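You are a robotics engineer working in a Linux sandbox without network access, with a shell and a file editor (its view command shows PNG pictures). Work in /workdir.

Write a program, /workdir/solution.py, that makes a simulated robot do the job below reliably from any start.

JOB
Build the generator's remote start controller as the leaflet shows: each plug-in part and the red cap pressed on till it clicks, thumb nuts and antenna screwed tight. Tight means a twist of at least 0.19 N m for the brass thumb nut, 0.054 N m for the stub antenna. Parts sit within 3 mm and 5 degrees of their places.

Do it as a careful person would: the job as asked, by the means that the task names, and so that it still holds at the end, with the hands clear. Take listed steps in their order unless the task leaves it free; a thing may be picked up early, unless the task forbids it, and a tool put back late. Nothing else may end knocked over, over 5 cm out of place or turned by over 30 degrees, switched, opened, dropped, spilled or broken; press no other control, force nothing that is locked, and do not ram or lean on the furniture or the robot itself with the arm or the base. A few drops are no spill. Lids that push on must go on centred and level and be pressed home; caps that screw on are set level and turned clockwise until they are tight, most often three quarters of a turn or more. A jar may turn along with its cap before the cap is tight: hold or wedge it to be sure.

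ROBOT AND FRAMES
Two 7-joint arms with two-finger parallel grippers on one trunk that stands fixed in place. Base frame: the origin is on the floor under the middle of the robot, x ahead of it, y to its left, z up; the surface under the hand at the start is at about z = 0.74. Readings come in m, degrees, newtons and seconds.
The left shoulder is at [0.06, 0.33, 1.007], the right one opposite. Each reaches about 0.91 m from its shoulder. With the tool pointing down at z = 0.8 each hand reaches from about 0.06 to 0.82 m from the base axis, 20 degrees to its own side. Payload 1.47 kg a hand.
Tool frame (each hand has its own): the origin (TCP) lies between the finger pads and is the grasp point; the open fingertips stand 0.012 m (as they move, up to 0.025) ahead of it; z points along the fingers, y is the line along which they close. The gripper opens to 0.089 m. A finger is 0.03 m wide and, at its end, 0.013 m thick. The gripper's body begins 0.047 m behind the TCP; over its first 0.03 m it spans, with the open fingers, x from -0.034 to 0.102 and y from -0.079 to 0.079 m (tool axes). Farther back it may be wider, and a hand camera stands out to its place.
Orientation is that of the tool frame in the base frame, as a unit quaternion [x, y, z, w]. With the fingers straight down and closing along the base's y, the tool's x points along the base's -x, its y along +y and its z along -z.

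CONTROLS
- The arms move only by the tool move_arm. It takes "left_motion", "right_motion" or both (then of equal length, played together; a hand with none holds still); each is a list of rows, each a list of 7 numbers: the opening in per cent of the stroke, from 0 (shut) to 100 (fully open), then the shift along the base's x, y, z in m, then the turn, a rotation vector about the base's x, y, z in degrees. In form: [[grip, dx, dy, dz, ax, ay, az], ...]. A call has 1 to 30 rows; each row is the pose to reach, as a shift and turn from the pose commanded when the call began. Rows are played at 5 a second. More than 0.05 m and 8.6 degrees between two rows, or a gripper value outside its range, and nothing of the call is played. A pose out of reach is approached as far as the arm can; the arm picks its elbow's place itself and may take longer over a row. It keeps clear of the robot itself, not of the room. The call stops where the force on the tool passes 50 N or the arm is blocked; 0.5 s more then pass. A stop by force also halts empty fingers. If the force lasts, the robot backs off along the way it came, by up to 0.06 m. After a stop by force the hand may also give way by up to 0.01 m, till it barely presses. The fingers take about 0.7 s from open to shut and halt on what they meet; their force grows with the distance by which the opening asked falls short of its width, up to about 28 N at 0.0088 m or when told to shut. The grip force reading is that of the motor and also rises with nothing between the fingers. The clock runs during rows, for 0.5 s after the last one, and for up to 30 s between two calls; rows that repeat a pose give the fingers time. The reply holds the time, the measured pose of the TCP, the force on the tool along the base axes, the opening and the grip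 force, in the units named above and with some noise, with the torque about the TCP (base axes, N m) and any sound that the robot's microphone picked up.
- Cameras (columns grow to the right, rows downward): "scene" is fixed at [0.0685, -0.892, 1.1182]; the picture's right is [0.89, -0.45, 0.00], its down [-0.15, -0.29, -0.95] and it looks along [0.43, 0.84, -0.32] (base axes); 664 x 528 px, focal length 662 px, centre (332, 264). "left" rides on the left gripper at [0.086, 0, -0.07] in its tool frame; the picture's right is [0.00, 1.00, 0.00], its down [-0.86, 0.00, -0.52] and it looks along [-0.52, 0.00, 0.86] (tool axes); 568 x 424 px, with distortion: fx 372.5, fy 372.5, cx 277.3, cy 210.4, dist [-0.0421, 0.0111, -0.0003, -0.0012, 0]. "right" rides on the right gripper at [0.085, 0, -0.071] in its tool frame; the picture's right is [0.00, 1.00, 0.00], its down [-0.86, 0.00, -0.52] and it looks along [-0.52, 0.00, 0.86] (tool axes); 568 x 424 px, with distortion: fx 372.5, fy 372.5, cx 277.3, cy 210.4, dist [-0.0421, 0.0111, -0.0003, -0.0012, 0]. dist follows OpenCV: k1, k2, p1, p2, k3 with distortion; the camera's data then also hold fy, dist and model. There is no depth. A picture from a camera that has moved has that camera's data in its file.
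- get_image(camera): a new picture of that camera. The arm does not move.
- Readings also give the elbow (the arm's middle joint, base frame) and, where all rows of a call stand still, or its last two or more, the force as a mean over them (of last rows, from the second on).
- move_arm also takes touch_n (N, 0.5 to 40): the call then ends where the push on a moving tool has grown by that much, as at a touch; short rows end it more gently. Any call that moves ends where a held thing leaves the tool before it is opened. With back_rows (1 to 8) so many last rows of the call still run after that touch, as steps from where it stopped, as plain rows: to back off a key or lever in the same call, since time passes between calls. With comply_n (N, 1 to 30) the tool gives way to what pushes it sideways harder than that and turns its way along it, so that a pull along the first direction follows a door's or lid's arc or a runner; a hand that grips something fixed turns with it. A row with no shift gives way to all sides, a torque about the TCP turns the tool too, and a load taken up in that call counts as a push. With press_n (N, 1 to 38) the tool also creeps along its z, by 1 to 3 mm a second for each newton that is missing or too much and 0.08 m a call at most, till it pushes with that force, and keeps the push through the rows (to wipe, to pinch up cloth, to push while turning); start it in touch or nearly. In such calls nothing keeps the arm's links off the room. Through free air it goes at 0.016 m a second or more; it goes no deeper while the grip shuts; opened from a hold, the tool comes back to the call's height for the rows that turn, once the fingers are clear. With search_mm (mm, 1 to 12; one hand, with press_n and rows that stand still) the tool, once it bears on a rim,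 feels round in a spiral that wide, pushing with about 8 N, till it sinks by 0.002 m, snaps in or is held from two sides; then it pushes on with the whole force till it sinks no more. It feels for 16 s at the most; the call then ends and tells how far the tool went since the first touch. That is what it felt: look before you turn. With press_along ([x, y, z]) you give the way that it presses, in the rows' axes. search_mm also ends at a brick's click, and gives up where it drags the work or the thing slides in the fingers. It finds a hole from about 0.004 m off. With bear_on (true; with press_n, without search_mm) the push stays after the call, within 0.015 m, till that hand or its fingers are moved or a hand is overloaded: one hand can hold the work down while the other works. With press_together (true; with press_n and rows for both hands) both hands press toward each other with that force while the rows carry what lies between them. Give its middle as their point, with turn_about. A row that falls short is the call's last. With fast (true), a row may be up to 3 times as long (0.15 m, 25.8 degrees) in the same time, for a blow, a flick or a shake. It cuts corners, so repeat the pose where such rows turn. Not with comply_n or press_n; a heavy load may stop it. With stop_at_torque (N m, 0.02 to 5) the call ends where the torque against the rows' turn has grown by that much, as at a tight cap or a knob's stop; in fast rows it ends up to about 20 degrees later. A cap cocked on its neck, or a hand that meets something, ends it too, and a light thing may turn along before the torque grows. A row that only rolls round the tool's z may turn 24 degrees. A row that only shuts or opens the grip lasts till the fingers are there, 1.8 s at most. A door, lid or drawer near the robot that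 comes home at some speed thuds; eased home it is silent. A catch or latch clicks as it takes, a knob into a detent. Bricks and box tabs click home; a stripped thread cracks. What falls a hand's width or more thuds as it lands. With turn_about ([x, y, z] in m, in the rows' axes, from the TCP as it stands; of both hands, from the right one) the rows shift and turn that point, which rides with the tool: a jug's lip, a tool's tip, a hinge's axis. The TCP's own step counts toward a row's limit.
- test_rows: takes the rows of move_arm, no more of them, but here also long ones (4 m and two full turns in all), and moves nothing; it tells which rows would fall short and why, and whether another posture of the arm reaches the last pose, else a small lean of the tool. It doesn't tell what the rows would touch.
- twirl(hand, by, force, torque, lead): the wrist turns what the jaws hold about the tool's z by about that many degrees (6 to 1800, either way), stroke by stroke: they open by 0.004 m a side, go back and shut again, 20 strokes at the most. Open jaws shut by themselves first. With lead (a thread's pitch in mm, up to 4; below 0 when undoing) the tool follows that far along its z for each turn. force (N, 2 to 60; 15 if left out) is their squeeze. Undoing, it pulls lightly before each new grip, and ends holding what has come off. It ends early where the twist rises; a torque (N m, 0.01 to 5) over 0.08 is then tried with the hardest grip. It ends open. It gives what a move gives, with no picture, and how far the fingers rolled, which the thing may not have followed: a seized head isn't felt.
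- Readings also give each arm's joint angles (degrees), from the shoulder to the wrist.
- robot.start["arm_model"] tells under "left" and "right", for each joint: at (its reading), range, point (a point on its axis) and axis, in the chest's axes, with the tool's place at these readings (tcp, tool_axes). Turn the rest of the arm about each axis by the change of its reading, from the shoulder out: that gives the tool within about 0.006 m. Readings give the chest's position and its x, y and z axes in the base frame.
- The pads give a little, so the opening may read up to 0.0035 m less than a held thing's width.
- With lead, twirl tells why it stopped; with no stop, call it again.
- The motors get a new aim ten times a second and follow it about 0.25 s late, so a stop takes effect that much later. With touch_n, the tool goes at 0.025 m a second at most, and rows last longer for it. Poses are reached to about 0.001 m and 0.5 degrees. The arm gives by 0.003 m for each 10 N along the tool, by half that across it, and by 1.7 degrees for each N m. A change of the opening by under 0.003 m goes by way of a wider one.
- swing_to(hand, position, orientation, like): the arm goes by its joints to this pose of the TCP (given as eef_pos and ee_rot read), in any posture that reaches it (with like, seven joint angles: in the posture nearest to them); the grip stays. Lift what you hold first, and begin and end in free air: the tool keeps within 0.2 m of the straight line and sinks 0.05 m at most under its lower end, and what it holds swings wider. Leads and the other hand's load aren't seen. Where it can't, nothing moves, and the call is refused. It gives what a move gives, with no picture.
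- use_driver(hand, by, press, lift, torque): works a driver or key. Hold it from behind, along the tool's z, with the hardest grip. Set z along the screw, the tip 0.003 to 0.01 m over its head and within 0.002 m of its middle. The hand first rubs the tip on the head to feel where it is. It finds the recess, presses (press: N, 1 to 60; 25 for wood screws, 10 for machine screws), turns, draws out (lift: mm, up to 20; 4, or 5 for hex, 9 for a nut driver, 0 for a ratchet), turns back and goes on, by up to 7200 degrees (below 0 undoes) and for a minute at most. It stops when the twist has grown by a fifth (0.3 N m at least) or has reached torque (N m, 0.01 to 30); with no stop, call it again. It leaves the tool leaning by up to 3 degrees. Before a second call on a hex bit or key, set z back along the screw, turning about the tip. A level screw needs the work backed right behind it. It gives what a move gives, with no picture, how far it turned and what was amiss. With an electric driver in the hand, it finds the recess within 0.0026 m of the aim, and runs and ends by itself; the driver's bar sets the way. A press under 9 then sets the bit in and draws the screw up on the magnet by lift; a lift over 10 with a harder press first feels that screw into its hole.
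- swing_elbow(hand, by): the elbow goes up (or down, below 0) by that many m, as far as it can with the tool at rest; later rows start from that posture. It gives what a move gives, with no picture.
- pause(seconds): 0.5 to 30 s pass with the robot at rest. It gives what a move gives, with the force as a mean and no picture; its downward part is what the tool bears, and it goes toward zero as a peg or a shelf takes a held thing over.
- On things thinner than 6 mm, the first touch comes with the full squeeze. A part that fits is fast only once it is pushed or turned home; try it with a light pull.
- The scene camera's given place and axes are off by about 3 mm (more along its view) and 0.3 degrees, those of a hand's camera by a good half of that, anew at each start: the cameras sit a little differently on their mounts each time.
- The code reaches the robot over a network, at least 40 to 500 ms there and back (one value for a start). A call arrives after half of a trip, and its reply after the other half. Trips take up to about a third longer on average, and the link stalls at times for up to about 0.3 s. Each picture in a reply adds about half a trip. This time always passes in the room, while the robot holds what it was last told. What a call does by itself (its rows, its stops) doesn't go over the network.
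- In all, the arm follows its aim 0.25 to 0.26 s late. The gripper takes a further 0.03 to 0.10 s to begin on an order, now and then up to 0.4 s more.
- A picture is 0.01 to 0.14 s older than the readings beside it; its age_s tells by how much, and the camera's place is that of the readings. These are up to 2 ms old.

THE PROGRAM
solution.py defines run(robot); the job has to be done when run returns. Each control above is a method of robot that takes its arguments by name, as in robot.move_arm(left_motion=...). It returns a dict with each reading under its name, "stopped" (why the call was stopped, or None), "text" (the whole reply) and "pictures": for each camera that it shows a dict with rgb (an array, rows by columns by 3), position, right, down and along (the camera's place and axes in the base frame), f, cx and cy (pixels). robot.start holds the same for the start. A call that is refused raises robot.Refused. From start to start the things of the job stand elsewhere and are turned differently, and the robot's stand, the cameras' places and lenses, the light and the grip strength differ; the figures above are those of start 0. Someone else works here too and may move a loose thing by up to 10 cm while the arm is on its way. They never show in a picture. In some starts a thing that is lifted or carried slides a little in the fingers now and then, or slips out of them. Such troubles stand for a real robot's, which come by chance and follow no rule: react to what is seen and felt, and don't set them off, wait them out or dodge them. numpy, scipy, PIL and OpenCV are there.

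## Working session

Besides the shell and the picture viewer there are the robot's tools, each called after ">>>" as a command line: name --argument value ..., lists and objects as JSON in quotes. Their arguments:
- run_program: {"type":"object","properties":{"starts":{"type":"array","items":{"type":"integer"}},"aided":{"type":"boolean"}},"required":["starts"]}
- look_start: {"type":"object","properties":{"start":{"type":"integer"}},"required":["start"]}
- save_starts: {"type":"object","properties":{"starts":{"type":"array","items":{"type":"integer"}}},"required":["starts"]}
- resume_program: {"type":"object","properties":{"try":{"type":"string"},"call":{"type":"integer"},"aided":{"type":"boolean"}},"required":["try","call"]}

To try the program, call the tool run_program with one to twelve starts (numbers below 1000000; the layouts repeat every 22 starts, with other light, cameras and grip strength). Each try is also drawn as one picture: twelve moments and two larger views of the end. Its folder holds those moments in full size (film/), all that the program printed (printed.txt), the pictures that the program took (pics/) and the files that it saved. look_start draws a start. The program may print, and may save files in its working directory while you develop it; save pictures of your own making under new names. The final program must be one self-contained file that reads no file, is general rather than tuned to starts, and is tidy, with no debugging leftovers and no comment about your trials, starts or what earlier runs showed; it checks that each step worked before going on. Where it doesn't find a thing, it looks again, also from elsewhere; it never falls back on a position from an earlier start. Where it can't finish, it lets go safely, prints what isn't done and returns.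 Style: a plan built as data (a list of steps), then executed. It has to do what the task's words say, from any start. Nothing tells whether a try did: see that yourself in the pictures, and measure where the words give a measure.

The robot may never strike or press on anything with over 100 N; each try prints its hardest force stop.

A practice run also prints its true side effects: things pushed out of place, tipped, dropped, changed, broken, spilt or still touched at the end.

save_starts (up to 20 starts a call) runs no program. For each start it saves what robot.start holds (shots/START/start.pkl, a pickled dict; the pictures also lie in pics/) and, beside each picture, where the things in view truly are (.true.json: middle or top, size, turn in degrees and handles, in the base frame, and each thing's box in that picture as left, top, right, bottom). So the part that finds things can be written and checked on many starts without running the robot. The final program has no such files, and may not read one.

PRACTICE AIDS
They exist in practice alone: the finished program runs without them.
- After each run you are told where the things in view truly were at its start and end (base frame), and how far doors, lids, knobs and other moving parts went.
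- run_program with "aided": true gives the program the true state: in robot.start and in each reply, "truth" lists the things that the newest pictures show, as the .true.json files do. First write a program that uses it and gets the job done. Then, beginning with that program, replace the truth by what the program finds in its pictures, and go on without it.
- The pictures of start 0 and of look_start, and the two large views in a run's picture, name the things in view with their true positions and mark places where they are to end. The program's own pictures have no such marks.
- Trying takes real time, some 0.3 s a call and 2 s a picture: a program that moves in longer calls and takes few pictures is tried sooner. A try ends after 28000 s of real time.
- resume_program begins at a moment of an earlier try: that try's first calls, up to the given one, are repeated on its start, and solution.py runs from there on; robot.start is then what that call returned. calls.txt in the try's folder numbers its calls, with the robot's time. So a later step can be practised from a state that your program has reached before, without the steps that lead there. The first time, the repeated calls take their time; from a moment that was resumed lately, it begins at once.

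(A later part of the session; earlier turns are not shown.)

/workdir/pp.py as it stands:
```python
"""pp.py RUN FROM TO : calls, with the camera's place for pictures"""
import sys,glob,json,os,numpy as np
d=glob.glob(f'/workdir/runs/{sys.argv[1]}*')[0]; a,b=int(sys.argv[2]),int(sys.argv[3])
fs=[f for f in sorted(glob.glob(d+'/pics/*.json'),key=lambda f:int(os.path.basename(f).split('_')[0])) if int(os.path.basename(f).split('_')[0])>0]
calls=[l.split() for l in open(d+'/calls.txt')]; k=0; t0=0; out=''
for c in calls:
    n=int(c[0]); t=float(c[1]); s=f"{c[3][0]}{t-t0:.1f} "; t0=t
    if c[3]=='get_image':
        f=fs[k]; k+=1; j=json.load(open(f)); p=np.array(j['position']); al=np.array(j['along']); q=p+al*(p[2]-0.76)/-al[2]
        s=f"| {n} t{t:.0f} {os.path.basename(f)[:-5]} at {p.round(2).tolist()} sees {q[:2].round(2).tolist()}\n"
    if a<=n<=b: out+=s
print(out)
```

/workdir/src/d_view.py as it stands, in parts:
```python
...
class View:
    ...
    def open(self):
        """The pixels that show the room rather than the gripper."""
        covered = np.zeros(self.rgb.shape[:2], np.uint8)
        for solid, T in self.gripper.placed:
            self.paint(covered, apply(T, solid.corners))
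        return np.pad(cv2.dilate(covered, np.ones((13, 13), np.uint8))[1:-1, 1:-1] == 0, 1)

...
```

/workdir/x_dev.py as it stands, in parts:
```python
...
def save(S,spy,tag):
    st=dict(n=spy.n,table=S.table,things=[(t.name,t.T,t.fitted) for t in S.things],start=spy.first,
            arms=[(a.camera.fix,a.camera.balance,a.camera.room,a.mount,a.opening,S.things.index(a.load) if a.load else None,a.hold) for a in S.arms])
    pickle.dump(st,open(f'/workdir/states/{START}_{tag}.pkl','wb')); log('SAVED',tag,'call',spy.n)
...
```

View /workdir/runs/041_start220/film.png

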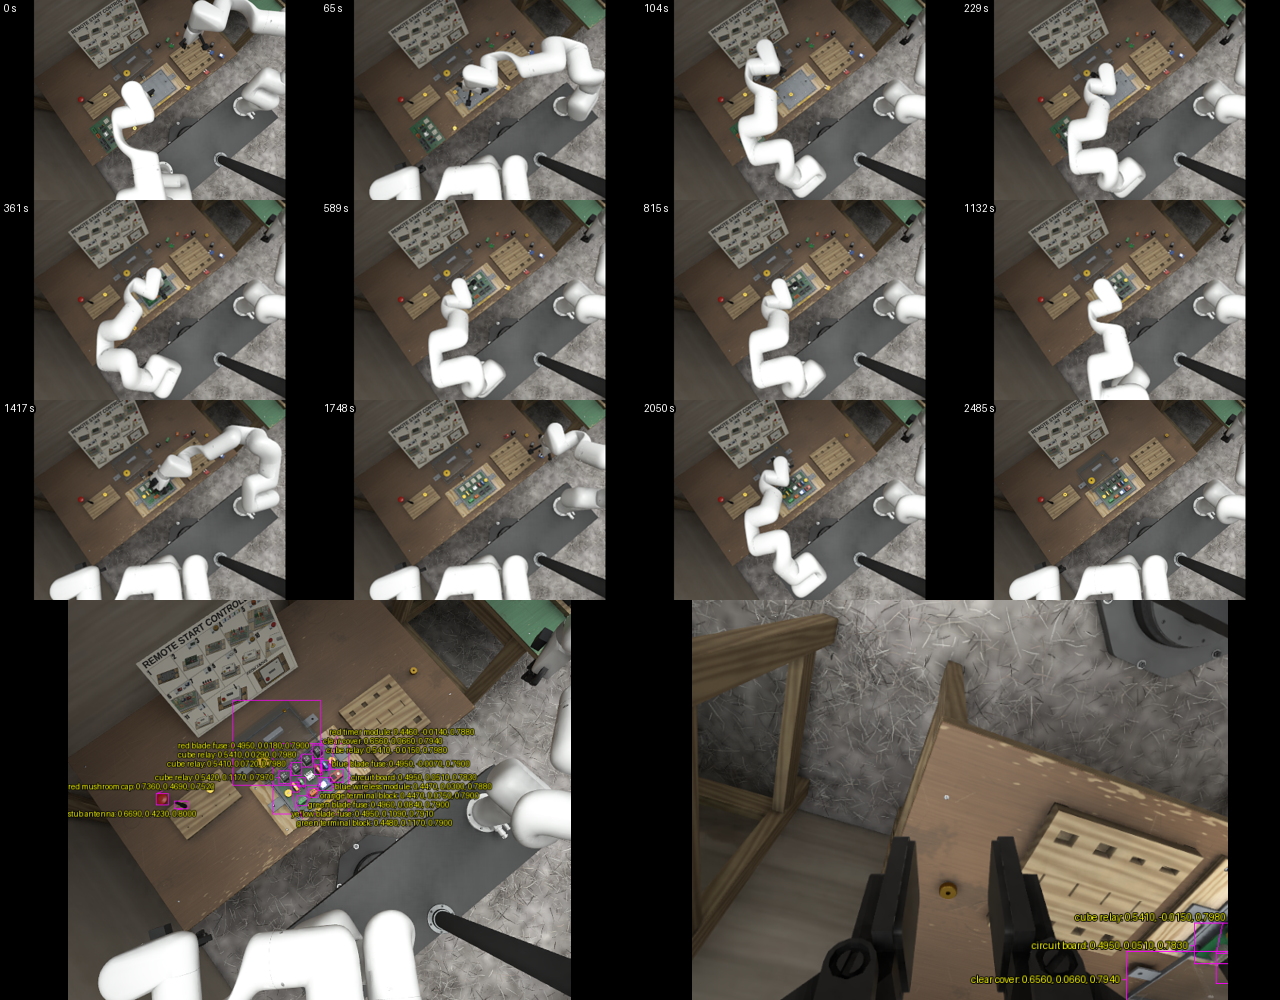

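```bash
cd /workdir; cat sim.py; cat dev.py; cat src/l_eyes.py; ls runs/041_start219/pics | tail -5
```

```text
"""planner-only simulation: python3 sim.py LAYOUT[:seed] ..."""
from dev import *
import traceback
class SimArm(Arm):
    between=0
    def call(s,*a,**k): raise RuntimeError
    def play(s,steps,openings=None,**o):
        steps=np.asarray(steps,float); Ts=nudge(s.tool,steps); q=s.joints[None]; L=np.r_[[s.tool],Ts]
        assert distance(L[1:],L[:-1]).max()<0.05 and angle_between(L[1:],L[:-1]).max()<8.6,(distance(L[1:],L[:-1]).max(),angle_between(L[1:],L[:-1]).max())
        for T in Ts[3::4]: q,ok=s.kinematics.inverse(T[None],q[0],rounds=4)
        T=Ts[-1]; q,ok=s.kinematics.inverse(T[None],q[0],rounds=15)
        s.stopped=None; s.tool,s.joints=T,q[0]
        if not ok[0] and distance(s.kinematics.forward(q)[0][0],T)>3*MM: s.notes.append('SHORT')
        s.gap=max(s.opening,s.between if s.opening==0 else 0)
    def swing(s,target,joints): s.tool,s.joints,s.stopped=target,joints,None
    def picture(s): return 1
class Sim(Job):
    TRIES=4
    def inspect(s,thing): s.close_views(s.nearest_arm(thing.centre),thing)
    def still_there(s,*a): return True
    def measure_hold(s,arm): s.check_load(arm)
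    def take(s,thing,grip):
        grip.arm.between=grip.width
        s.notes.append(f"{thing.name.split()[-1][:3]}{tilt_of(thing.T):.0f}:{grip.arm.name[0]}{180-tilt_of(grip.start@grip.pose):.0f}/{180-tilt_of(grip.goal@grip.pose):.0f} w{grip.width*1e3:.0f} f{grip.firmness:.1f} s{grip.slack*1e3:.0f}")
        s.count+=1; Job.take(s,thing,grip)
    def slide(s,thing,grip):
        grip.arm.between=grip.width; d=step_between(thing.T@shift(*thing.shape.middle),grip.goal@shift(*thing.shape.middle))
        s.notes.append(f"SLIDE {grip.arm.name[0]}{180-tilt_of(grip.start@grip.pose):.0f} w{grip.width*1e3:.0f} F{grip.firmness:.1f} s{grip.slack*1e3:.0f} by {d[0]*1e3:.0f},{d[1]*1e3:.0f},{d[5]*57.3:.0f}"); Job.slide(s,thing,grip)
    def travel(s,*a):
        try: Job.travel(s,*a)
        except Trouble as e: s.notes.append('TRAVEL:'+str(e)[-12:]+str([x.tool[:3,3].round(2).tolist() for x in s.arms])); raise
    def put_down(s,arm,goal):
        thing=arm.load; Job.put_down(s,arm,goal); k=thing.kind
        down=-goal[2,:3]; rests=[r@sy for r in k.rests for sy in k.symmetries]; r=max(rests,key=lambda r:-r[2,:3]@down)
        R=align(goal[:3,:3]@-r[2,:3],-Z)@goal[:3,:3]; c=apply(goal,k.shape.middle)
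        thing.T=shift(c[0],c[1],float(s.terrain(thing).height(c)))@laid_down(k,pose(R)); s.notes.append(f"->({c[0]:.2f},{c[1]:.2f})")
    def start(s,step,grip,depth,force):
        goal=s.aim(step,grip); arm=grip.arm; arm.move(goal@inv(arm.hold)); arm.clicked=True; s.check_load(arm)
        return SimpleNamespace(thing=arm.load,arm=arm,goal=goal,width=arm.gap,turned=1e4,doubtful=False)
    def check_host(s,step): pass
    def glide(s,arm,*a):
        r=Job.glide(s,arm,*a)
        if not r or not arm.load: s.notes.append(f'GLIDE{int(r)}{int(bool(arm.load))}')
        return r
    def check_place(s,step,placed): placed.thing.T=placed.goal
    def run_down(s,placed,thread,tool,span): s.notes.append(f'span{span} j{placed.arm.joints[6]:.0f}'); return True
    def recover(s,t):
        for a in s.arms: a.load=None
SimArm.twirl=lambda s,*a,**k:(720,False)
import dev; dev.Arm=SimArm
CAL,PARTS_=pickle.load(open('cal.pkl','rb')),pickle.load(open('parts.pkl','rb'))
def world(st,seed):
    r=FakeRobot(); r.start=pickle.load(open(f'shots/{st}/start.pkl','rb')); S=Sim(r)
    S.things=[Thing(BYNAME[n],T) for n,T in CAL[st]['things']+PARTS_[st]]
    rng=np.random.default_rng(seed or 0); base=S.the(BASE).centre
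    for k in S.missing():
        S.things.append(Thing(k,shift(-1,0,0)))
    for t in S.things:
        if t.kind.large or not (t.centre[0]<0 or seed and rng.random()<0.5 and t.kind is not ANTENNA): continue
        while True:
            p=np.array([base[0]+rng.uniform(-0.13,0.26),base[1]+rng.uniform(-0.5,0.5),0.74]); rests=[r for r in t.kind.rests if t.kind.footing(-r[2,:3])>1.5*MM or t.kind.round and tilt_of(r)<100 and t.kind is not CAP]
            T=shift(*p)@laid_down(t.kind,turn(Z,rng.uniform(0,360))@rests[rng.integers(len(rests))])
            if S.terrain(t).height(apply(T,t.shape.outside),3).max()<0.7405: t.T=T; break
    return S
for a in sys.argv[1:]:
    st,_,seed=a.partition(':'); S=world(int(st),int(seed or 0)); t0=time.process_time(); S.count=0; lines=[]
    for k,step in enumerate(PLAN):
        S.notes=S.left.notes=S.right.notes=[]; n=S.count
        import io; buf=io.StringIO()
        try:
            with contextlib.redirect_stdout(buf): S.carry_out(step)
        except Trouble as e: S.notes.append('GAVEUP'); S.recover(None)
        except Exception: print(k,traceback.format_exc()[-420:]); sys.exit()
        tr=buf.getvalue().strip().split('\n')
        weak=any(float(x)<0.55 for x in re.findall(r' f(-?[\d.]+)',' '.join(S.notes)))
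        if tr[0] or S.count-n>3 or weak or re.search('SHORT|SLIDE|TRAVEL|GLIDE',' '.join(S.notes)) or os.environ.get('V'): lines.append(f"  {k}: {' '.join(S.notes)[:520]} {set(x.split(': ')[-1] for x in tr if x) or ''}")
    print(a,'base',S.the(BASE).centre[:2].round(2),'takes',S.count,'cpu',round(time.process_time()-t0)); print('\n'.join(lines),flush=True)
import resource; print('maxrss',resource.getrusage(0).ru_maxrss//1024)
import json,glob,pickle,time,sys,os
os.environ['OMP_NUM_THREADS']=os.environ['OPENBLAS_NUM_THREADS']='1'
for _f in sorted(glob.glob('/workdir/src/[a-y]_*.py')): exec(compile(open(_f).read(),_f,'exec'))
cv2.setNumThreads(1)
from mont import mont
np.set_printoptions(precision=3,suppress=True,linewidth=170)
MOUNT0=pose(np.array([[0,1,0],[-0.8563,0,-0.5166],[-0.5166,0,0.8563]]).T,(0.086,0,-0.07))
def load_view(f,cam,gap=89):
    p=json.load(open(f[:-4]+'.json')); p['rgb']=cv2.imread(f)[...,::-1]
    v=View(p,cam); v.name=f
    if 'scene' not in f:
        T=v.stated@inv(MOUNT0); v.gripper=Hull([(s,T) for s in fingers_shape(round(gap)).solids+knuckles(gap)])
    return v
def load_run(d,start=False):
    cams={h:Camera() for h in('left','right')}
    return [load_view(f,cams[f[:-4].split('_')[-1]]) for f in sorted(glob.glob(d+'/pics/*.png')) if 'scene' not in f and (start or '/000_' not in f)],cams
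def truth(st):
    th={}
    for c in ['scene','left','right']:
        for t in json.load(open(f'/workdir/shots/{st%22}/pics/000_{c}.true.json'))['things']: th[(t['name'],tuple(t['centre']))]=t
    return list(th.values())
def showfix(c): return step_between(np.eye(4),c.fix)*np.r_[[1000]*3,[57.3]*3]
def ortho(view,T,xr,yr,z=0,res=0.25,grid=10):
    xs=np.arange(xr[0],xr[1],res); ys=np.arange(yr[1],yr[0],-res)
    P=np.stack(np.broadcast_arrays(xs[None],ys[:,None],z),-1)*MM
    uv=view.project(apply(T,P.reshape(-1,3))).reshape(len(ys),len(xs),2)
    im=cv2.remap(view.rgb,uv.astype(np.float32),None,cv2.INTER_CUBIC)[...,::-1].copy()
    if grid:
        for x in range(int(np.ceil(xr[0]/grid))*grid,xr[1],grid):
            u=int((x-xr[0])/res)
            for y in range(int(np.ceil(yr[0]/grid))*grid,yr[1],grid):
                cv2.drawMarker(im,(u,int((yr[1]-y)/res)),(255,0,255),cv2.MARKER_CROSS,4)
                if x==0: cv2.putText(im,str(y),(2,int((yr[1]-y)/res)+4),0,0.35,(0,255,255))
            cv2.putText(im,str(x),(u-8,10),0,0.35,(0,255,255))
    return im
def overlay(view,items,scale=3,half=None,centre=None,gamma=0.8):
    im=view.rgb[...,::-1]; o=np.zeros(2)
    if half:
        c=view.project(apply(items[0][1],items[0][0].middle) if centre is None else centre); o=np.round(c-half)
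        im=cv2.warpAffine(np.ascontiguousarray(im),np.array([[1,0,-o[0]],[0,1,-o[1]]]),(2*half,2*half))
    im=cv2.resize(im,None,fx=scale,fy=scale,interpolation=cv2.INTER_CUBIC)
    im=(255*(im/255.)**gamma).astype('uint8')
    for k,(s,T) in enumerate(items):
        seen=s.edges_seen(apply(inv(T),view.eye))
        P=s.edges.points[seen]; d=s.edges.spans[seen]*0.3
        ok=apply(inv(view.place)@T,P)[:,2]>0.02
        a=(view.project(apply(T,P-d))-o+0.5)*scale-0.5; b=(view.project(apply(T,P+d))-o+0.5)*scale-0.5
        for p,q in zip(a[ok],b[ok]):
            if np.abs(p).max()<5000 and np.abs(q).max()<5000: cv2.line(im,tuple((p*16).astype(int)),tuple((q*16).astype(int)),(255,255,0) if k==0 else (255,0,255),1,cv2.LINE_AA,4)
    return np.ascontiguousarray(im[::-1,::-1])
def sdir(st): return (glob.glob(f'/workdir/runs/009_start{st}')+glob.glob(f'/workdir/runs/010_start{st}'))[0]
def survey(st):
    d=sdir(st); cams={h:Camera() for h in('left','right')}
    V={h:[load_view(f,cams[h]) for f in sorted(glob.glob(d+f'/pics/*{h}.png'))] for h in cams}
    data=pickle.load(open(d+'/data.pkl','rb'))
    th={(t['name'],tuple(t['centre'])):t for n,ts in data['truths'] for t in ts}
    for t in truth(st): th[(t['name'],tuple(t['centre']))]=t
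    return V,cams,list(th.values())
BYNAME={k.name:k for k in [BASE,TRAY,PEG_BOARD,LEAFLET,BOARD,COVER,*PARTS]}
def scene(st):
    C=pickle.load(open('/workdir/cal.pkl','rb'))
    V,cams,th=survey(st)
    for h in cams: cams[h].fix,cams[h].balance=C[st][h][1:]; learn_colours(cams[h],V[h])
    things=[Thing(BYNAME[n],T) for n,T in C[st]['things']]
    return V,cams,th,things
def load_dump(f):
    d=pickle.load(open(f,'rb')); cams=[]
    for fix,bal in d['cams']:
        c=Camera(); c.fix,c.balance=fix,bal; cams.append(c)
    views=[]
    for p in d['views']:
        S=p['stated']; rgb=cv2.imdecode(p['png'],1)
        pic=dict(rgb=rgb,position=S[:3,3],right=S[:3,0],down=S[:3,1],along=S[:3,2],f=np.ravel(p['f'])[0],fy=np.ravel(p['f'])[-1],cx=p['centre'][0],cy=p['centre'][1],dist=p['dist'])
        sol=[]
        for dd,T in p['gripper']:
            s=Solid.__new__(Solid); s.__dict__.update(dd); sol.append((s,T))
        views.append(View(pic,cams[p['cam']],Hull(sol)))
    d['views']=views; d['cams']=cams
    th=[]
    for n,T,fit in d['things']: t=Thing(BYNAME[n],T); t.fitted=t.sure=fit; th.append(t)
    d['things']=th; d['kind']=BYNAME[d['name']]
    for c in cams:
        vs=[v for v in views if v.camera is c]
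        if vs: learn_colours(c,vs)
    return d
class FakeRobot:
    class Refused(Exception): pass
def load_state(start,tag,cls=None):
    st=pickle.load(open(f'/workdir/states/{start}_{tag}.pkl','rb')); r=FakeRobot(); r.start=st['start']; S=(cls or Job)(r)
    for n,T,f in st['things']: S.things.append(Thing(BYNAME[n],T)); S.things[-1].fitted=S.things[-1].sure=f
    return S
def load_survey(run,start):
    st=pickle.load(open(f'/workdir/states/{start}_s-1.pkl','rb')); S=load_state(start,'s-1'); cams={}
    for a,(fix,bal,room,*_) in zip(S.arms,st['arms']):
        a.camera.fix,a.camera.balance,a.camera.room=fix,bal,room; a.camera.materials=material_densities(bal); cams[a.name]=a.camera
    fs=[f for f in sorted(glob.glob(f'/workdir/runs/{run}/pics/*.png')) if 'scene' not in f and int(os.path.basename(f).split('_')[0])<=st['n']]
    return S,[load_view(f,cams[f[:-4].split('_')[-1]]) for f in fs]

# ---------------------------------------------------------------- finding things

class Misplaced(Trouble):
    """A thing has to be taken up again."""


class Lost(Misplaced):
    """A thing is not where it was taken to be."""

    def __init__(self, thing):
        super().__init__(f'the {thing.name} is not where it was')
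        self.thing = thing


class Eyes(Station):
    """Finds the things on the table and keeps track of them."""
    # points to look at (ahead of the base's middle, and to the arm's side), distances, elevations, and azimuths toward the other side
    SWEEP = [((-0.04, 0.2), 0.34, 62, 0), ((0.19, 0.2), 0.34, 60, 0), ((0.19, 0.42), 0.34, 60, 0), ((-0.04, 0.42), 0.34, 62, 0),
             ((0.0, 0.36), 0.34, 58, 90), ((0.2, 0.3), 0.33, 55, 70), ((0.16, 0.0), 0.28, 60, 60)]
    SECOND_SWEEP = [((-0.08, 0.1), 0.27, 70, 60), ((-0.05, 0.3), 0.27, 70, -50), ((-0.03, 0.52), 0.3, 65, -50), ((0.25, 0.5), 0.3, 60, -30),
                    ((0.3, 0.3), 0.3, 55, 10), ((0.13, 0.28), 0.27, 75, -40), ((0.28, 0.12), 0.28, 55, 30), ((0.08, 0.08), 0.26, 75, 0)]
    AROUND_BASE = [((0, 0), 0.26, 50, 0), ((0, 0), 0.25, 48, 90), ((0, 0), 0.26, 65, 165), ((0, 0), 0.27, 62, -50)]

    def the(self, kind):
        return next((thing for thing in self.things if thing.kind is kind), None)

    def missing(self):
        """The kinds of the things that have yet to be found."""
        known = collections.Counter(thing.kind for thing in self.things)
        return [kind for kind in (BOARD, COVER, *PARTS) for _ in range(kind.count - known[kind])]

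    def nearest_arm(self, point):
        return self.left if point[1] > 0 else self.right

    def on_table(self, points, inset=0.0):
        """Whether points lie over the part of the table that is in front of the leaflet or beside it."""
        x, y, _ = np.moveaxis(apply(inv(self.the(BASE).T), points), -1, 0)
        inside = (np.abs(x) < 0.6 - inset) & (y > inset - 0.155) & (y < 0.5 - inset)
        if self.the(LEAFLET):
            x, y, _ = np.moveaxis(apply(inv(self.the(LEAFLET).T), points), -1, 0)
            inside &= (y < -inset) | (np.abs(x) > 0.21 + inset)
        return inside

    def sweep(self, arm, stops):
        base = self.the(BASE).centre
        views = [self.look_at(arm, base + (ahead, aside * arm.side, 0), reach, elevation, -azimuth * arm.side)
                 for (ahead, aside), reach, elevation, azimuth in stops]
        return [view for view in views if view]

    def find_base(self):
        views = [arm.first_view for arm in self.arms]
        for arm, x, y in ((self.right, 0.47, -0.03), (self.left, 0.47, 0.15), (self.right, 0.47, -0.2), (self.left, 0.6, 0.0)):
            views += filter(None, [self.look_at(arm, np.array([x, y, self.table]), 0.42, 68, 0)])
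            for camera in (self.left.camera, self.right.camera):
                learn_colours(camera, [view for view in views if view.camera is camera])
            T, support = locate_large(BASE, [Evidence(view) for view in views], self.table, GRID[..., 0] > 0)
            if support > 0.33:
                self.things.append(Thing(BASE, T))
                return views
        raise Trouble('the base was not found')

    def find_large(self, kinds, views):
        evidence = [Evidence(view, self.lying()) for view in views]
        for kind in kinds:
            free = self.on_table(GRID) & (self.terrain().height(GRID, 5) < self.table + 2 * MM)
            T, support = locate_large(kind, evidence, self.table, free)
            if support > 0.25:
                self.things.append(Thing(kind, T))

    def find_missing(self, views, searched):
        """Looks in the pictures for the things that have yet to be found."""
        self.find_large([kind for kind in self.missing() if kind.large], views)
        for dark in (False, True):
            wanted = [kind for kind in self.missing() if not kind.large and (kind.key == 'black') == dark]
            if wanted:
                self.things += find_parts(wanted, views, self.table, self.lying() + self.mirages, searched & self.on_table(GRID))

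    def survey(self):
        """Finds the base, corrects the cameras by it, and finds everything else."""
        views = self.find_base()
        base, closest = self.the(BASE), []
        for arm in (self.right, self.left):
            wide, close = self.sweep(arm, self.SWEEP), self.sweep(arm, self.AROUND_BASE)
            base.T = calibrate(base.shape, base.T, close)
            balance_colours(arm.camera, base, close)
            views += wide
            closest += close
            learn_colours(arm.camera, [view for view in views + close if view.camera is arm.camera])
        self.find_large((BOARD, COVER, LEAFLET, TRAY, PEG_BOARD), views)
        self.find_missing(views + closest, True)
        self.search_everywhere([self.SECOND_SWEEP], 0)

    def search_everywhere(self, sweeps, spared):
        """Goes through some sweeps with both arms till no more than `spared` things are missing."""
        for stops in sweeps:
            if len(self.missing()) > spared:
                self.find_missing([view for arm in sorted(self.arms, key=lambda arm: -arm.tool[0, 3]) for view in self.sweep(arm, stops)], True)

    def search_around(self, point):
        """Looks for a missing thing within a hand's length of a point, and then farther off."""
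        arm, count = self.nearest_arm(point), len(self.missing())
        views = []
        for stops in ((0, -70), (50, -130)):
            views += filter(None, [self.look_at(arm, point, 0.31, 68, azimuth * arm.side) for azimuth in stops])
            self.find_missing(views, np.linalg.norm(GRID[..., :2] - point[:2], axis=2) < 0.16)
            if len(self.missing()) < count:
                return
        self.search_everywhere([self.SWEEP], count - 1)

    def comb_board(self, kind):
        """Looks for a part all over the board by its shape, since its colour may not stand out there."""
        evidence = [Evidence(view, self.lying()) for arm in self.arms for view in self.sweep(arm, self.AROUND_BASE[:2])]
        points = apply(self.the(BOARD).T, MM * np.array([(x, y, SOCKET_TOP) for x in range(-90, 91, 12) for y in range(-60, 61, 12)]))
        ground = firm_ground(self.table, self.lying())
        guesses = [(kind, locate_part(kind, point, evidence, ground, Hull([]), False)) for point in points if evidence]
        self.things += best_guesses(guesses, [kind], self.lying(), 0.25)

    def around(self, thing):
        """What may hide a thing."""
        hull = hull_near(thing.centre, self.lying(thing), thing.shape.radius + 0.04)
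        held = [(solid, arm.tool @ arm.hold) for arm in self.arms if arm.load not in (None, thing) for solid in arm.load.shape.opaque]
        return Hull(hull.placed + held)

    def support(self, thing, T, views):
        """The share of a thing's edges that the pictures show at a pose."""
        found, total = edge_support(thing.shape, T, views, self.around(thing))
        return found / (total + 10)

    def refit_level(self, thing, views):
        """Measures the board or the cover afresh; tells what share of its edges the pictures show."""
        others = self.around(thing)
        poses = [fit_edges(thing.shape, shift(*3.5 * MM * offset) @ thing.T, views, (8, 6, 4, 3, 2, 2), others, LEVEL)
                 for offset in (0 * X, X, -X, Y, -Y)]
        supports = [self.support(thing, T, views) for T in poses]
        thing.T = poses[np.argmax(supports)]
        return max(supports)

    def close_views(self, arm, thing):
        """Pictures of a thing from close by, from the two sides on which it shows best."""
        reach = 0.175 + 0.7 * thing.shape.radius
        points = apply(thing.T, thing.shape.skin.points[::1 + len(thing.shape.skin.points) // 60])
        blocking = Hull([(solid, other.T) for other in self.lying(thing) for solid in other.shape.bulk
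                         if np.linalg.norm(other.centre - thing.centre) < other.shape.radius + 0.05])
        outward = math.degrees(math.atan2(*(thing.centre - arm.kinematics.shoulder)[1::-1]))
        stops = list(itertools.product((52, 68), outward + np.arange(-150, 181, 30)))
        poses = np.array([arm.looking(thing.centre, reach, *stop) for stop in stops])
        postures, reached = arm.kinematics.inverse(poses)
        costs = np.array([3 * blocking.hides(points, (T @ arm.mount)[:3, 3], -MM).mean() for T in poses])
        costs += [elevation / 100 + abs(azimuth - outward) / 600 + 0.5 * (abs(azimuth - outward) > 125) for elevation, azimuth in stops]
        costs[~reached | (arm.room(self.terrain(), postures) < self.SWING_ROOM)] = np.inf
        views = []
        while len(views) < 2 and np.isfinite(costs.min()):
            best = costs.argmin()
            views += filter(None, [self.look_from(arm, poses[[best]])])
            costs += [max(0, 80 - abs((azimuth - stops[best][1] + 180) % 360 - 180)) / 60 for _, azimuth in stops]
            costs[best] = np.inf
        views = views or list(filter(None, [self.look_at(arm, thing.centre, reach + 0.06, 45, outward)]))
        if not views:
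            raise Trouble(f'the {thing.name} cannot be looked at')
        return views

    def neighbours(self, thing, reach):
        """The loose parts that come within a distance of a thing, the nearest first."""
        points = apply(thing.T, thing.shape.outside[::4])
        gaps = {other: np.linalg.norm(apply(other.T, other.shape.outside[::4])[:, None, :2] - points[:, :2], axis=2).min()
                for other in self.lying(thing) if not (other.fitted or other.kind.large) and distance(other.T, thing.T) < 0.3}
        return sorted([other for other in gaps if gaps[other] < reach], key=gaps.get)

    def refit_part(self, thing, views):
        """Measures a part afresh, and makes sure of what it is; tells whether the pictures show it."""
        evidence = [Evidence(view, self.lying(thing)) for view in views]
        under = firm_ground(self.table, self.lying())
        alike = {other.kind: other for other in self.things
                 if other.kind.key == thing.kind.key and not (other.sure or other.fitted or other.kind.large)}
        fits = {kind: locate_part(kind, apply(thing.T, thing.kind.key_point), evidence, under, self.around(thing))
                for kind in [thing.kind] + [kind for kind in alike if not (kind is thing.kind or thing.sure)]}
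        kind = max(fits, key=lambda kind: fits[kind].merit * fits[kind].support)
        if not plausible(fits[kind]):
            return False
        if kind is not thing.kind:
            alike[kind].become(thing.kind)
            thing.become(kind)
        thing.T, thing.sure = fits[kind].T, fits[kind].support > 0.45
        return True

    def inspect(self, thing):
        """Measures a thing from close by, along with the parts next to it."""
        views = self.close_views(self.nearest_arm(thing.centre), thing)
        if thing.kind.large:
            if self.refit_level(thing, views) < 0.3:
                raise Lost(thing)
            return
        for other in self.neighbours(thing, 0.025):
            if all(view.shows(other.centre[None], None, 30)[0] for view in views):
                if not (other.sure and assess(other.shape, other.T, [Evidence(view, self.lying(other)) for view in views]).support > 0.35):
                    self.refit_part(other, views)
        if not self.refit_part(thing, views):
            raise Lost(thing)

    def give_up(self, thing):
        """Forgets a thing; what is given up twice in one place is taken to be something else that looks like it."""
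        if not thing.kind.large and self.was_given_up(thing, 10 * MM):
            self.mirages.append(thing)
        self.things.remove(thing)
        self.given_up.append(thing)

    def was_given_up(self, thing, within=4 * MM):
        """Whether a thing of this kind has gone missing from this very place before."""
        return any(other.kind is thing.kind and np.linalg.norm(other.centre - thing.centre) < within for other in self.given_up)

    def still_there(self, thing, view):
        """Whether a picture shows a thing where it was measured, as far as it can show it."""
        if self.was_given_up(thing):
            return True
        if thing.kind.large:
            return self.support(thing, thing.T, [view]) > 0.25
        fit = assess(thing.shape, thing.T, [Evidence(view, self.lying(thing))])
        return fit.area < 120 or fit.odds > 2.5 or fit.support > 0.23 or plausible(fit, 0.15)
980_right.png
995_right.json
995_right.png
998_right.json
998_right.png
```

```bash
cd /workdir; cat mont.py; python3 pp.py 041_start220 820 884; python3 - <<'E'
from PIL import Image
import glob
def sheet(run, names, out):
    ims=[Image.open(f'runs/{run}/pics/{n}.png').convert('RGB') for n in names]
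    W=Image.new('RGB',(568*3,424*((len(ims)+2)//3)))
    for k,i in enumerate(ims): W.paste(i,(568*(k%3),424*(k//3)))
    W.save(out)
sheet('041_start220',['959_left','962_left','965_left','977_left','1023_left','1061_left'],'/tmp/a220.png')
E
```

```text
import cv2, numpy as np, sys
def mont(files,out,cols=2,scale=1.6,rot=False,label=True):
    ims=[]
    for f in files:
        im=cv2.imread(f) if isinstance(f,str) else f
        if rot: im=im[::-1,::-1].copy()
        im=cv2.resize(im,None,fx=scale,fy=scale,interpolation=cv2.INTER_CUBIC if scale>1 else cv2.INTER_AREA)
        if label and isinstance(f,str): cv2.putText(im,f.split('/')[-1],(5,15),0,0.5,(0,255,255),1)
        ims.append(im)
    h=max(i.shape[0] for i in ims); w=max(i.shape[1] for i in ims)
    ims=[np.pad(i,((0,h-i.shape[0]),(0,w-i.shape[1]),(0,0))) for i in ims]
    while len(ims)%cols: ims.append(np.zeros_like(ims[0]))
    cv2.imwrite(out,np.vstack([np.hstack(ims[i:i+cols]) for i in range(0,len(ims),cols)]))
if __name__=='__main__':
    mont(sys.argv[5:],sys.argv[1],int(sys.argv[2]),float(sys.argv[3]),int(sys.argv[4]))
m11.2 s4.2 | 822 t2091 883_left at [0.42, 0.45, 0.83] sees [0.47, 0.33]
m1.4 m0.9 m0.8 m1.7 m1.0 m1.9 m4.1 m3.9 | 831 t2107 892_left at [0.46, 0.38, 0.91] sees [0.46, 0.29]
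m4.7 m1.1 m1.2 m1.2 s6.2 m1.0 m0.9 | 839 t2123 900_left at [0.36, 0.4, 0.91] sees [0.46, 0.34]
s5.8 m0.8 | 842 t2130 903_left at [0.4, 0.23, 0.91] sees [0.46, 0.34]
m4.8 s4.9 | 845 t2140 906_left at [0.46, 0.42, 0.9] sees [0.46, 0.34]
m1.3 m0.8 m1.5 m1.0 m1.9 m4.3 m0.8 m1.1 | 854 t2153 915_left at [0.63, -0.02, 0.91] sees [0.53, -0.01]
m1.7 m0.9 m0.8 m1.5 m17.2 s0.9 m1.7 s0.8 m1.1 m1.2 s5.3 m0.9 | 867 t2187 929_left at [0.56, 0.13, 1.02] sees [0.74, 0.06]
s6.6 m0.9 | 870 t2194 932_left at [0.7, 0.24, 1.02] sees [0.73, 0.04]
m2.9 s6.0 | 873 t2204 935_left at [0.62, 0.06, 0.92] sees [0.79, 0.07]
m1.1 m0.9 m0.8 m1.7 m1.7 m1.9 m0.9 m2.7 m1.3 s1.5 m0.9 
```

View /tmp/a220.png

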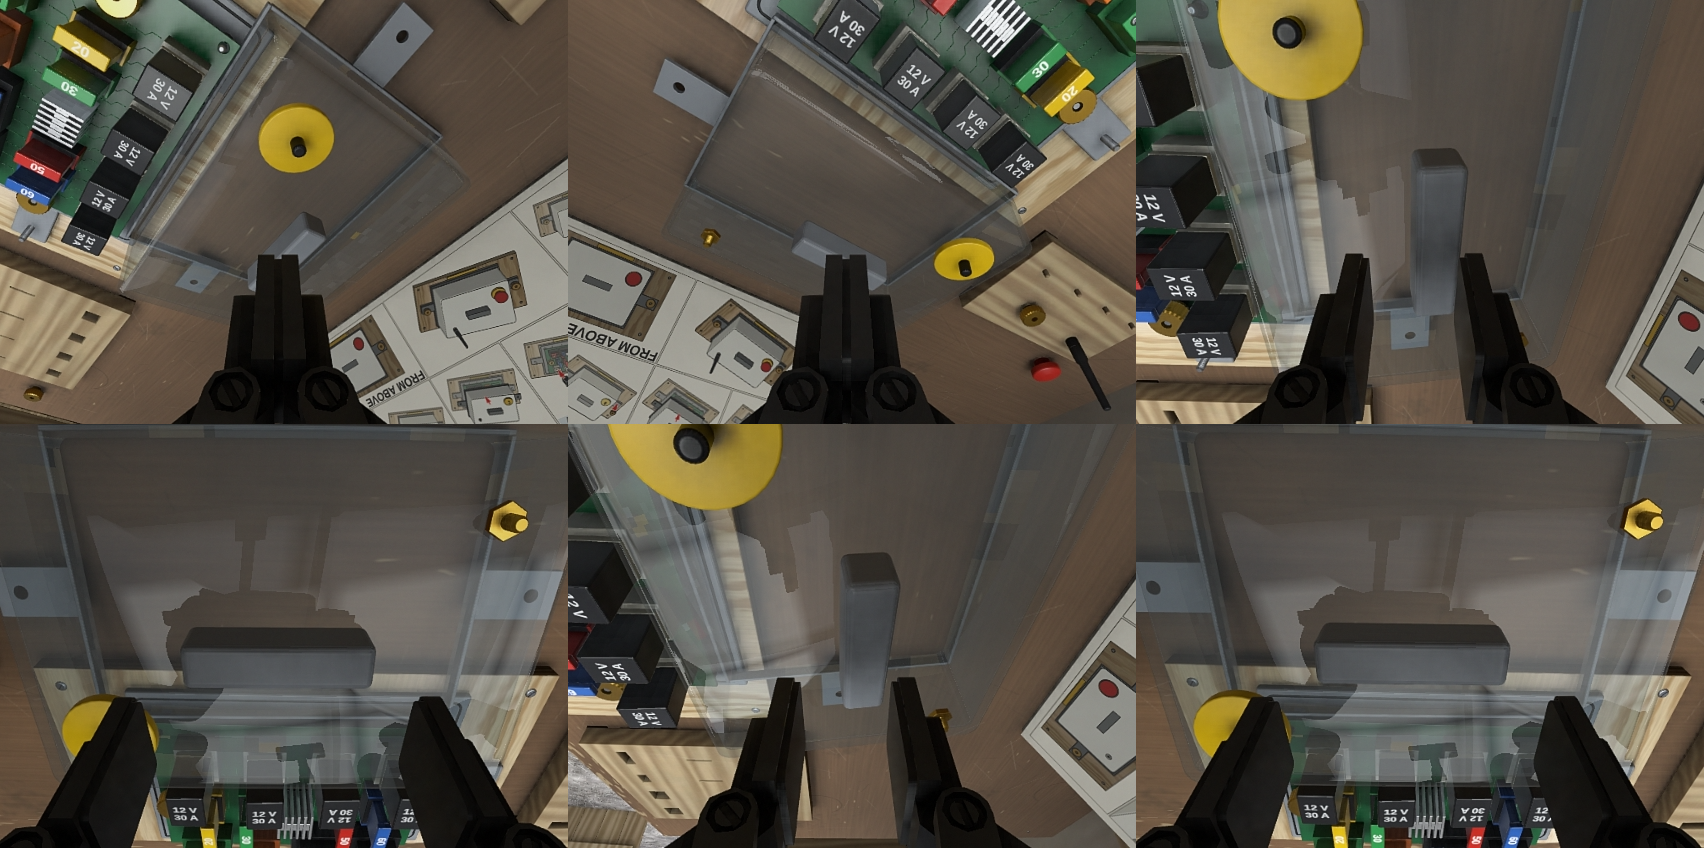

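```bash
cd /workdir; grep -n "LEVEL" src/*.py; sed -n '/^def fit_edges/,/^def /p;/^def edge_support/,/^def /p' src/*.py; sed -n '/^def locate_large/,/^def /p;/^def locate_seated/,/^def /p;/^def plausible/,/^def /p' src/*.py; cat src/g_kin.py
```

```text
src/d_view.py:154:LEVEL = np.array([10 * MM, 10 * MM, 1e-6, 1e-6, 1e-6, 0.5])
src/i_search.py:14:LEVELS = 48
src/i_search.py:20:    levels = (np.sqrt(np.clip(rgb, 0, 255) / 256) * LEVELS).astype(np.int32)
src/i_search.py:21:    return levels @ np.array([LEVELS ** 2, LEVELS, 1], np.int32)
src/i_search.py:25:    counts = np.bincount(bins.ravel(), minlength=LEVELS ** 3).reshape([LEVELS] * 3)
src/i_search.py:240:        poses = [fit_edges(kind.shape, T, views, reaches, sigma=LEVEL) for T in poses]
src/l_eyes.py:133:        poses = [fit_edges(thing.shape, shift(*3.5 * MM * offset) @ thing.T, views, (8, 6, 4, 3, 2, 2), others, LEVEL)
def fit_edges(shape, T, views, reaches=(4, 3, 2, 2), others=None, sigma=FREE, anchor=None, axes=np.eye(3)):
    """The pose at which the shape's edges lie on those of the pictures.

    `sigma` (three shifts and three turns, along `axes`) holds it near `anchor`, or else near its first pose."""
    centre = shift(*shape.middle)
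    anchor = (T if anchor is None else anchor) @ centre
    frame = np.kron(np.eye(2), axes)
    stiffness = frame @ np.diag(1 / np.asarray(sigma) ** 2) @ frame.T
    for reach in reaches:
        H, g = stiffness, stiffness @ step_between(T @ centre, anchor)
        for view in views:
            match = edge_matches(shape, T, view, reach, others)
            if match:
                J = pose_columns(match, view, apply(T, shape.middle))
                H, g = H + J.T @ (J * match.weight[:, None]), g + J.T @ (match.weight * match.miss)
        T = nudge(T @ centre, np.linalg.solve(H, g)) @ inv(centre)
    return T


def edge_support(shape, T, views, others=None):
def edge_support(shape, T, views, others=None):
    """The length of the shape's edges, in mm, that the pictures confirm, and that they should show."""
    found = total = 0.0
    for view in views:
        match = edge_matches(shape, T, view, 2, others)
        if match:
            lengths = match.length * match.local[:, 2] / view.f[0] / MM
            found += np.sum(lengths * match.strength * np.exp(-0.5 * (match.miss / 0.8) ** 2))
            total += lengths.sum()
    return found, total


def calibrate(shape, T, views, reaches=(10, 9, 8, 7, 6, 5, 4, 3, 3, 2, 2, 2)):
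def plausible(fit, support=0.25):
    """Whether enough of a fit's edges show: the less its colours speak for it, the more must."""
    return fit.support > support + min(0.35 * max(0.5 - fit.odds, 0), 0.12 if fit.merit > fit.area else 1)


def overhead(views, height):
def locate_large(kind, evidence, table, searched):
    """The level pose of a large thing that fits the pictures best, and the share of its edges that are seen there."""
    def rate(trials):
        return colour_merit(evidence, kind.shape, trials)

    views = [e.view for e in evidence]
    if kind is COVER:
        points = sightings(evidence, kind.key, [table + kind.key_point[2]], searched, 0.04, 4)
        poses = np.array([shift(*point) @ turn(Z, yaw) @ shift(*-kind.key_point) for point in points for yaw in range(0, 360, 6)])
        if not len(poses):
            return None, 0
        poses = distinct(kind, poses, rate(poses), 4, 0.3)
    else:
        poses = outline_matches(kind, views, table, searched)
    climbed = climb(kind.shape, poses, rate, np.r_[12 * MM, 12 * MM, 0, 0, 0, 0.08], rounds=10)
    poses = [*distinct(kind, *climbed, 2, 0.05), *poses]
    views = sorted(views, key=lambda view: -view.shows(apply(poses[0], kind.shape.edges.points[::10])).sum())[:4]
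    for reaches, kept in (((20, 14, 8, 4) if kind is LEAFLET else (8, 6, 4), 2), ((3, 3, 2), 1)):
        poses = [fit_edges(kind.shape, T, views, reaches, sigma=LEVEL) for T in poses]
        supports = [found / (total + 100) for found, total in (edge_support(kind.shape, T, views) for T in poses)]
        poses = [poses[k] for k in np.argsort(supports)[::-1][:kept]]
    return poses[0], max(supports)


def firm_ground(table, things):
def locate_seated(shape, seat, evidence):
    """The pose of a part on or above its seat: square to it, unless a pose near that shows clearly better."""
    poses = np.array([shift(z=rise * MM) @ seat for rise in np.arange(-1, 18, 0.5)])
    poses = poses[np.argsort(-full_merit(evidence, shape, poses, 2))[:12]]
    square = assess(shape, poses[0], evidence)
    for blur, size in ((2, 1), (1, 0.4)):
        poses, scores = climb(shape, poses, lambda trials: full_merit(evidence, shape, trials, blur), size * np.r_[[1.5 * MM] * 3, [0.04] * 3])
    askew = assess(shape, poses[scores.argmax()], evidence)
    return askew if askew.support > square.support + 0.15 else square


def evidence_for(point, evidence, others, count=4):
# ---------------------------------------------------------------- arm kinematics

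class Kinematics:
    """One arm's forward and inverse kinematics, for many poses at once (joints in degrees)."""

    def __init__(self, model, chest):
        self.zero = np.array(model['at'], float)
        self.limits = np.array(model['range'], float)
        self.points = apply(chest, np.array(model['point'], float))
        self.axes = unit(np.array(model['axis'], float)) @ chest[:3, :3].T
        tool_axes = Rotation.from_matrix(np.array(model['tool_axes'], float).T).as_matrix()
        self.tool = chest @ pose(tool_axes, model['tcp'])
        self.shoulder = self.points[0]
        self.cross = np.array([np.cross(np.eye(3), a) for a in self.axes])

    def forward(self, joints):
        """Tool poses, and the points and directions of the joints' axes."""
        angles = np.radians(joints - self.zero)
        T = np.tile(np.eye(4), (len(joints), 1, 1))
        points, axes = np.empty((2, len(joints), 7, 3))
        for i, K in enumerate(self.cross):
            points[:, i] = apply(T, self.points[i])
            axes[:, i] = T[:, :3, :3] @ self.axes[i]
            a = angles[:, i, None, None]
            link = np.tile(np.eye(4), (len(joints), 1, 1))
            link[:, :3, :3] += np.sin(a) * K + (1 - np.cos(a)) * (K @ K)
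            link[:, :3, 3] = self.points[i] - link[:, :3, :3] @ self.points[i]
            T = T @ link
        return T @ self.tool, points, axes

    def seeds(self, targets):
        """Elbow-up postures that point the arm at the targets."""
        wrist = targets[:, :3, 3] - 0.25 * targets[:, :3, 2] - self.shoulder
        joints = np.tile([0.0, 30, 0, 100, 0, 50, 0], (len(targets), 1))
        joints[:, 0] = np.degrees(np.arctan2(wrist[:, 1], wrist[:, 0])) * np.sign(self.axes[0, 2])
        T, _, axes = self.forward(joints)
        sine = np.einsum('ni,ni->n', np.cross(T[:, :3, 1], targets[:, :3, 1]), axes[:, 6])
        cosine = np.einsum('ni,ni->n', T[:, :3, 1], targets[:, :3, 1])
        joints[:, 6] = np.degrees(np.arctan2(sine, cosine))
        return joints

    def inverse(self, targets, start=None, rounds=40):
        """Postures for a stack of tool poses, and whether each pose is reached."""
        joints = self.seeds(targets) if start is None else np.array(np.broadcast_to(start, (len(targets), 7)), float)
        low, high = self.limits[:, 0] + 6, self.limits[:, 1] - 6
        low[[1, 3]] = -45, 36
        weight = np.array([1, 1, 0.5, 1, 1, 1, 1.0])
        for k in range(rounds):
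            T, points, axes = self.forward(joints)
            spin = Rotation.from_matrix(targets[:, :3, :3] @ T[:, :3, :3].transpose(0, 2, 1)).as_rotvec()
            error = np.hstack([targets[:, :3, 3] - T[:, :3, 3], 0.25 * spin])
            J = np.concatenate([np.cross(axes, T[:, None, :3, 3] - points), 0.25 * axes], 2).transpose(0, 2, 1) * weight
            pull = np.zeros_like(joints)
            if start is None and k < rounds - 10:
                pull[:, 2] = 0.5 * np.radians(35 - joints[:, 2])
            error_left = error - np.einsum('nij,nj->ni', J, pull)
            gram = J @ J.transpose(0, 2, 1) + 2e-4 * np.eye(6)
            step = (pull + np.einsum('nji,nj->ni', J, np.linalg.solve(gram, error_left[..., None])[..., 0])) * weight
            step *= np.minimum(1, 0.4 / np.maximum(np.abs(step).max(1, keepdims=True), 1e-9))
            joints += np.degrees(step)
            joints[:, :6] = np.clip(joints[:, :6], low[:6], high[:6])
        if start is None:
            joints[:, 6] = (joints[:, 6] + 180) % 360 - 180
        return joints, (np.linalg.norm(error, axis=1) < 1e-3) & (np.abs(joints[:, 6]) < high[6])
```

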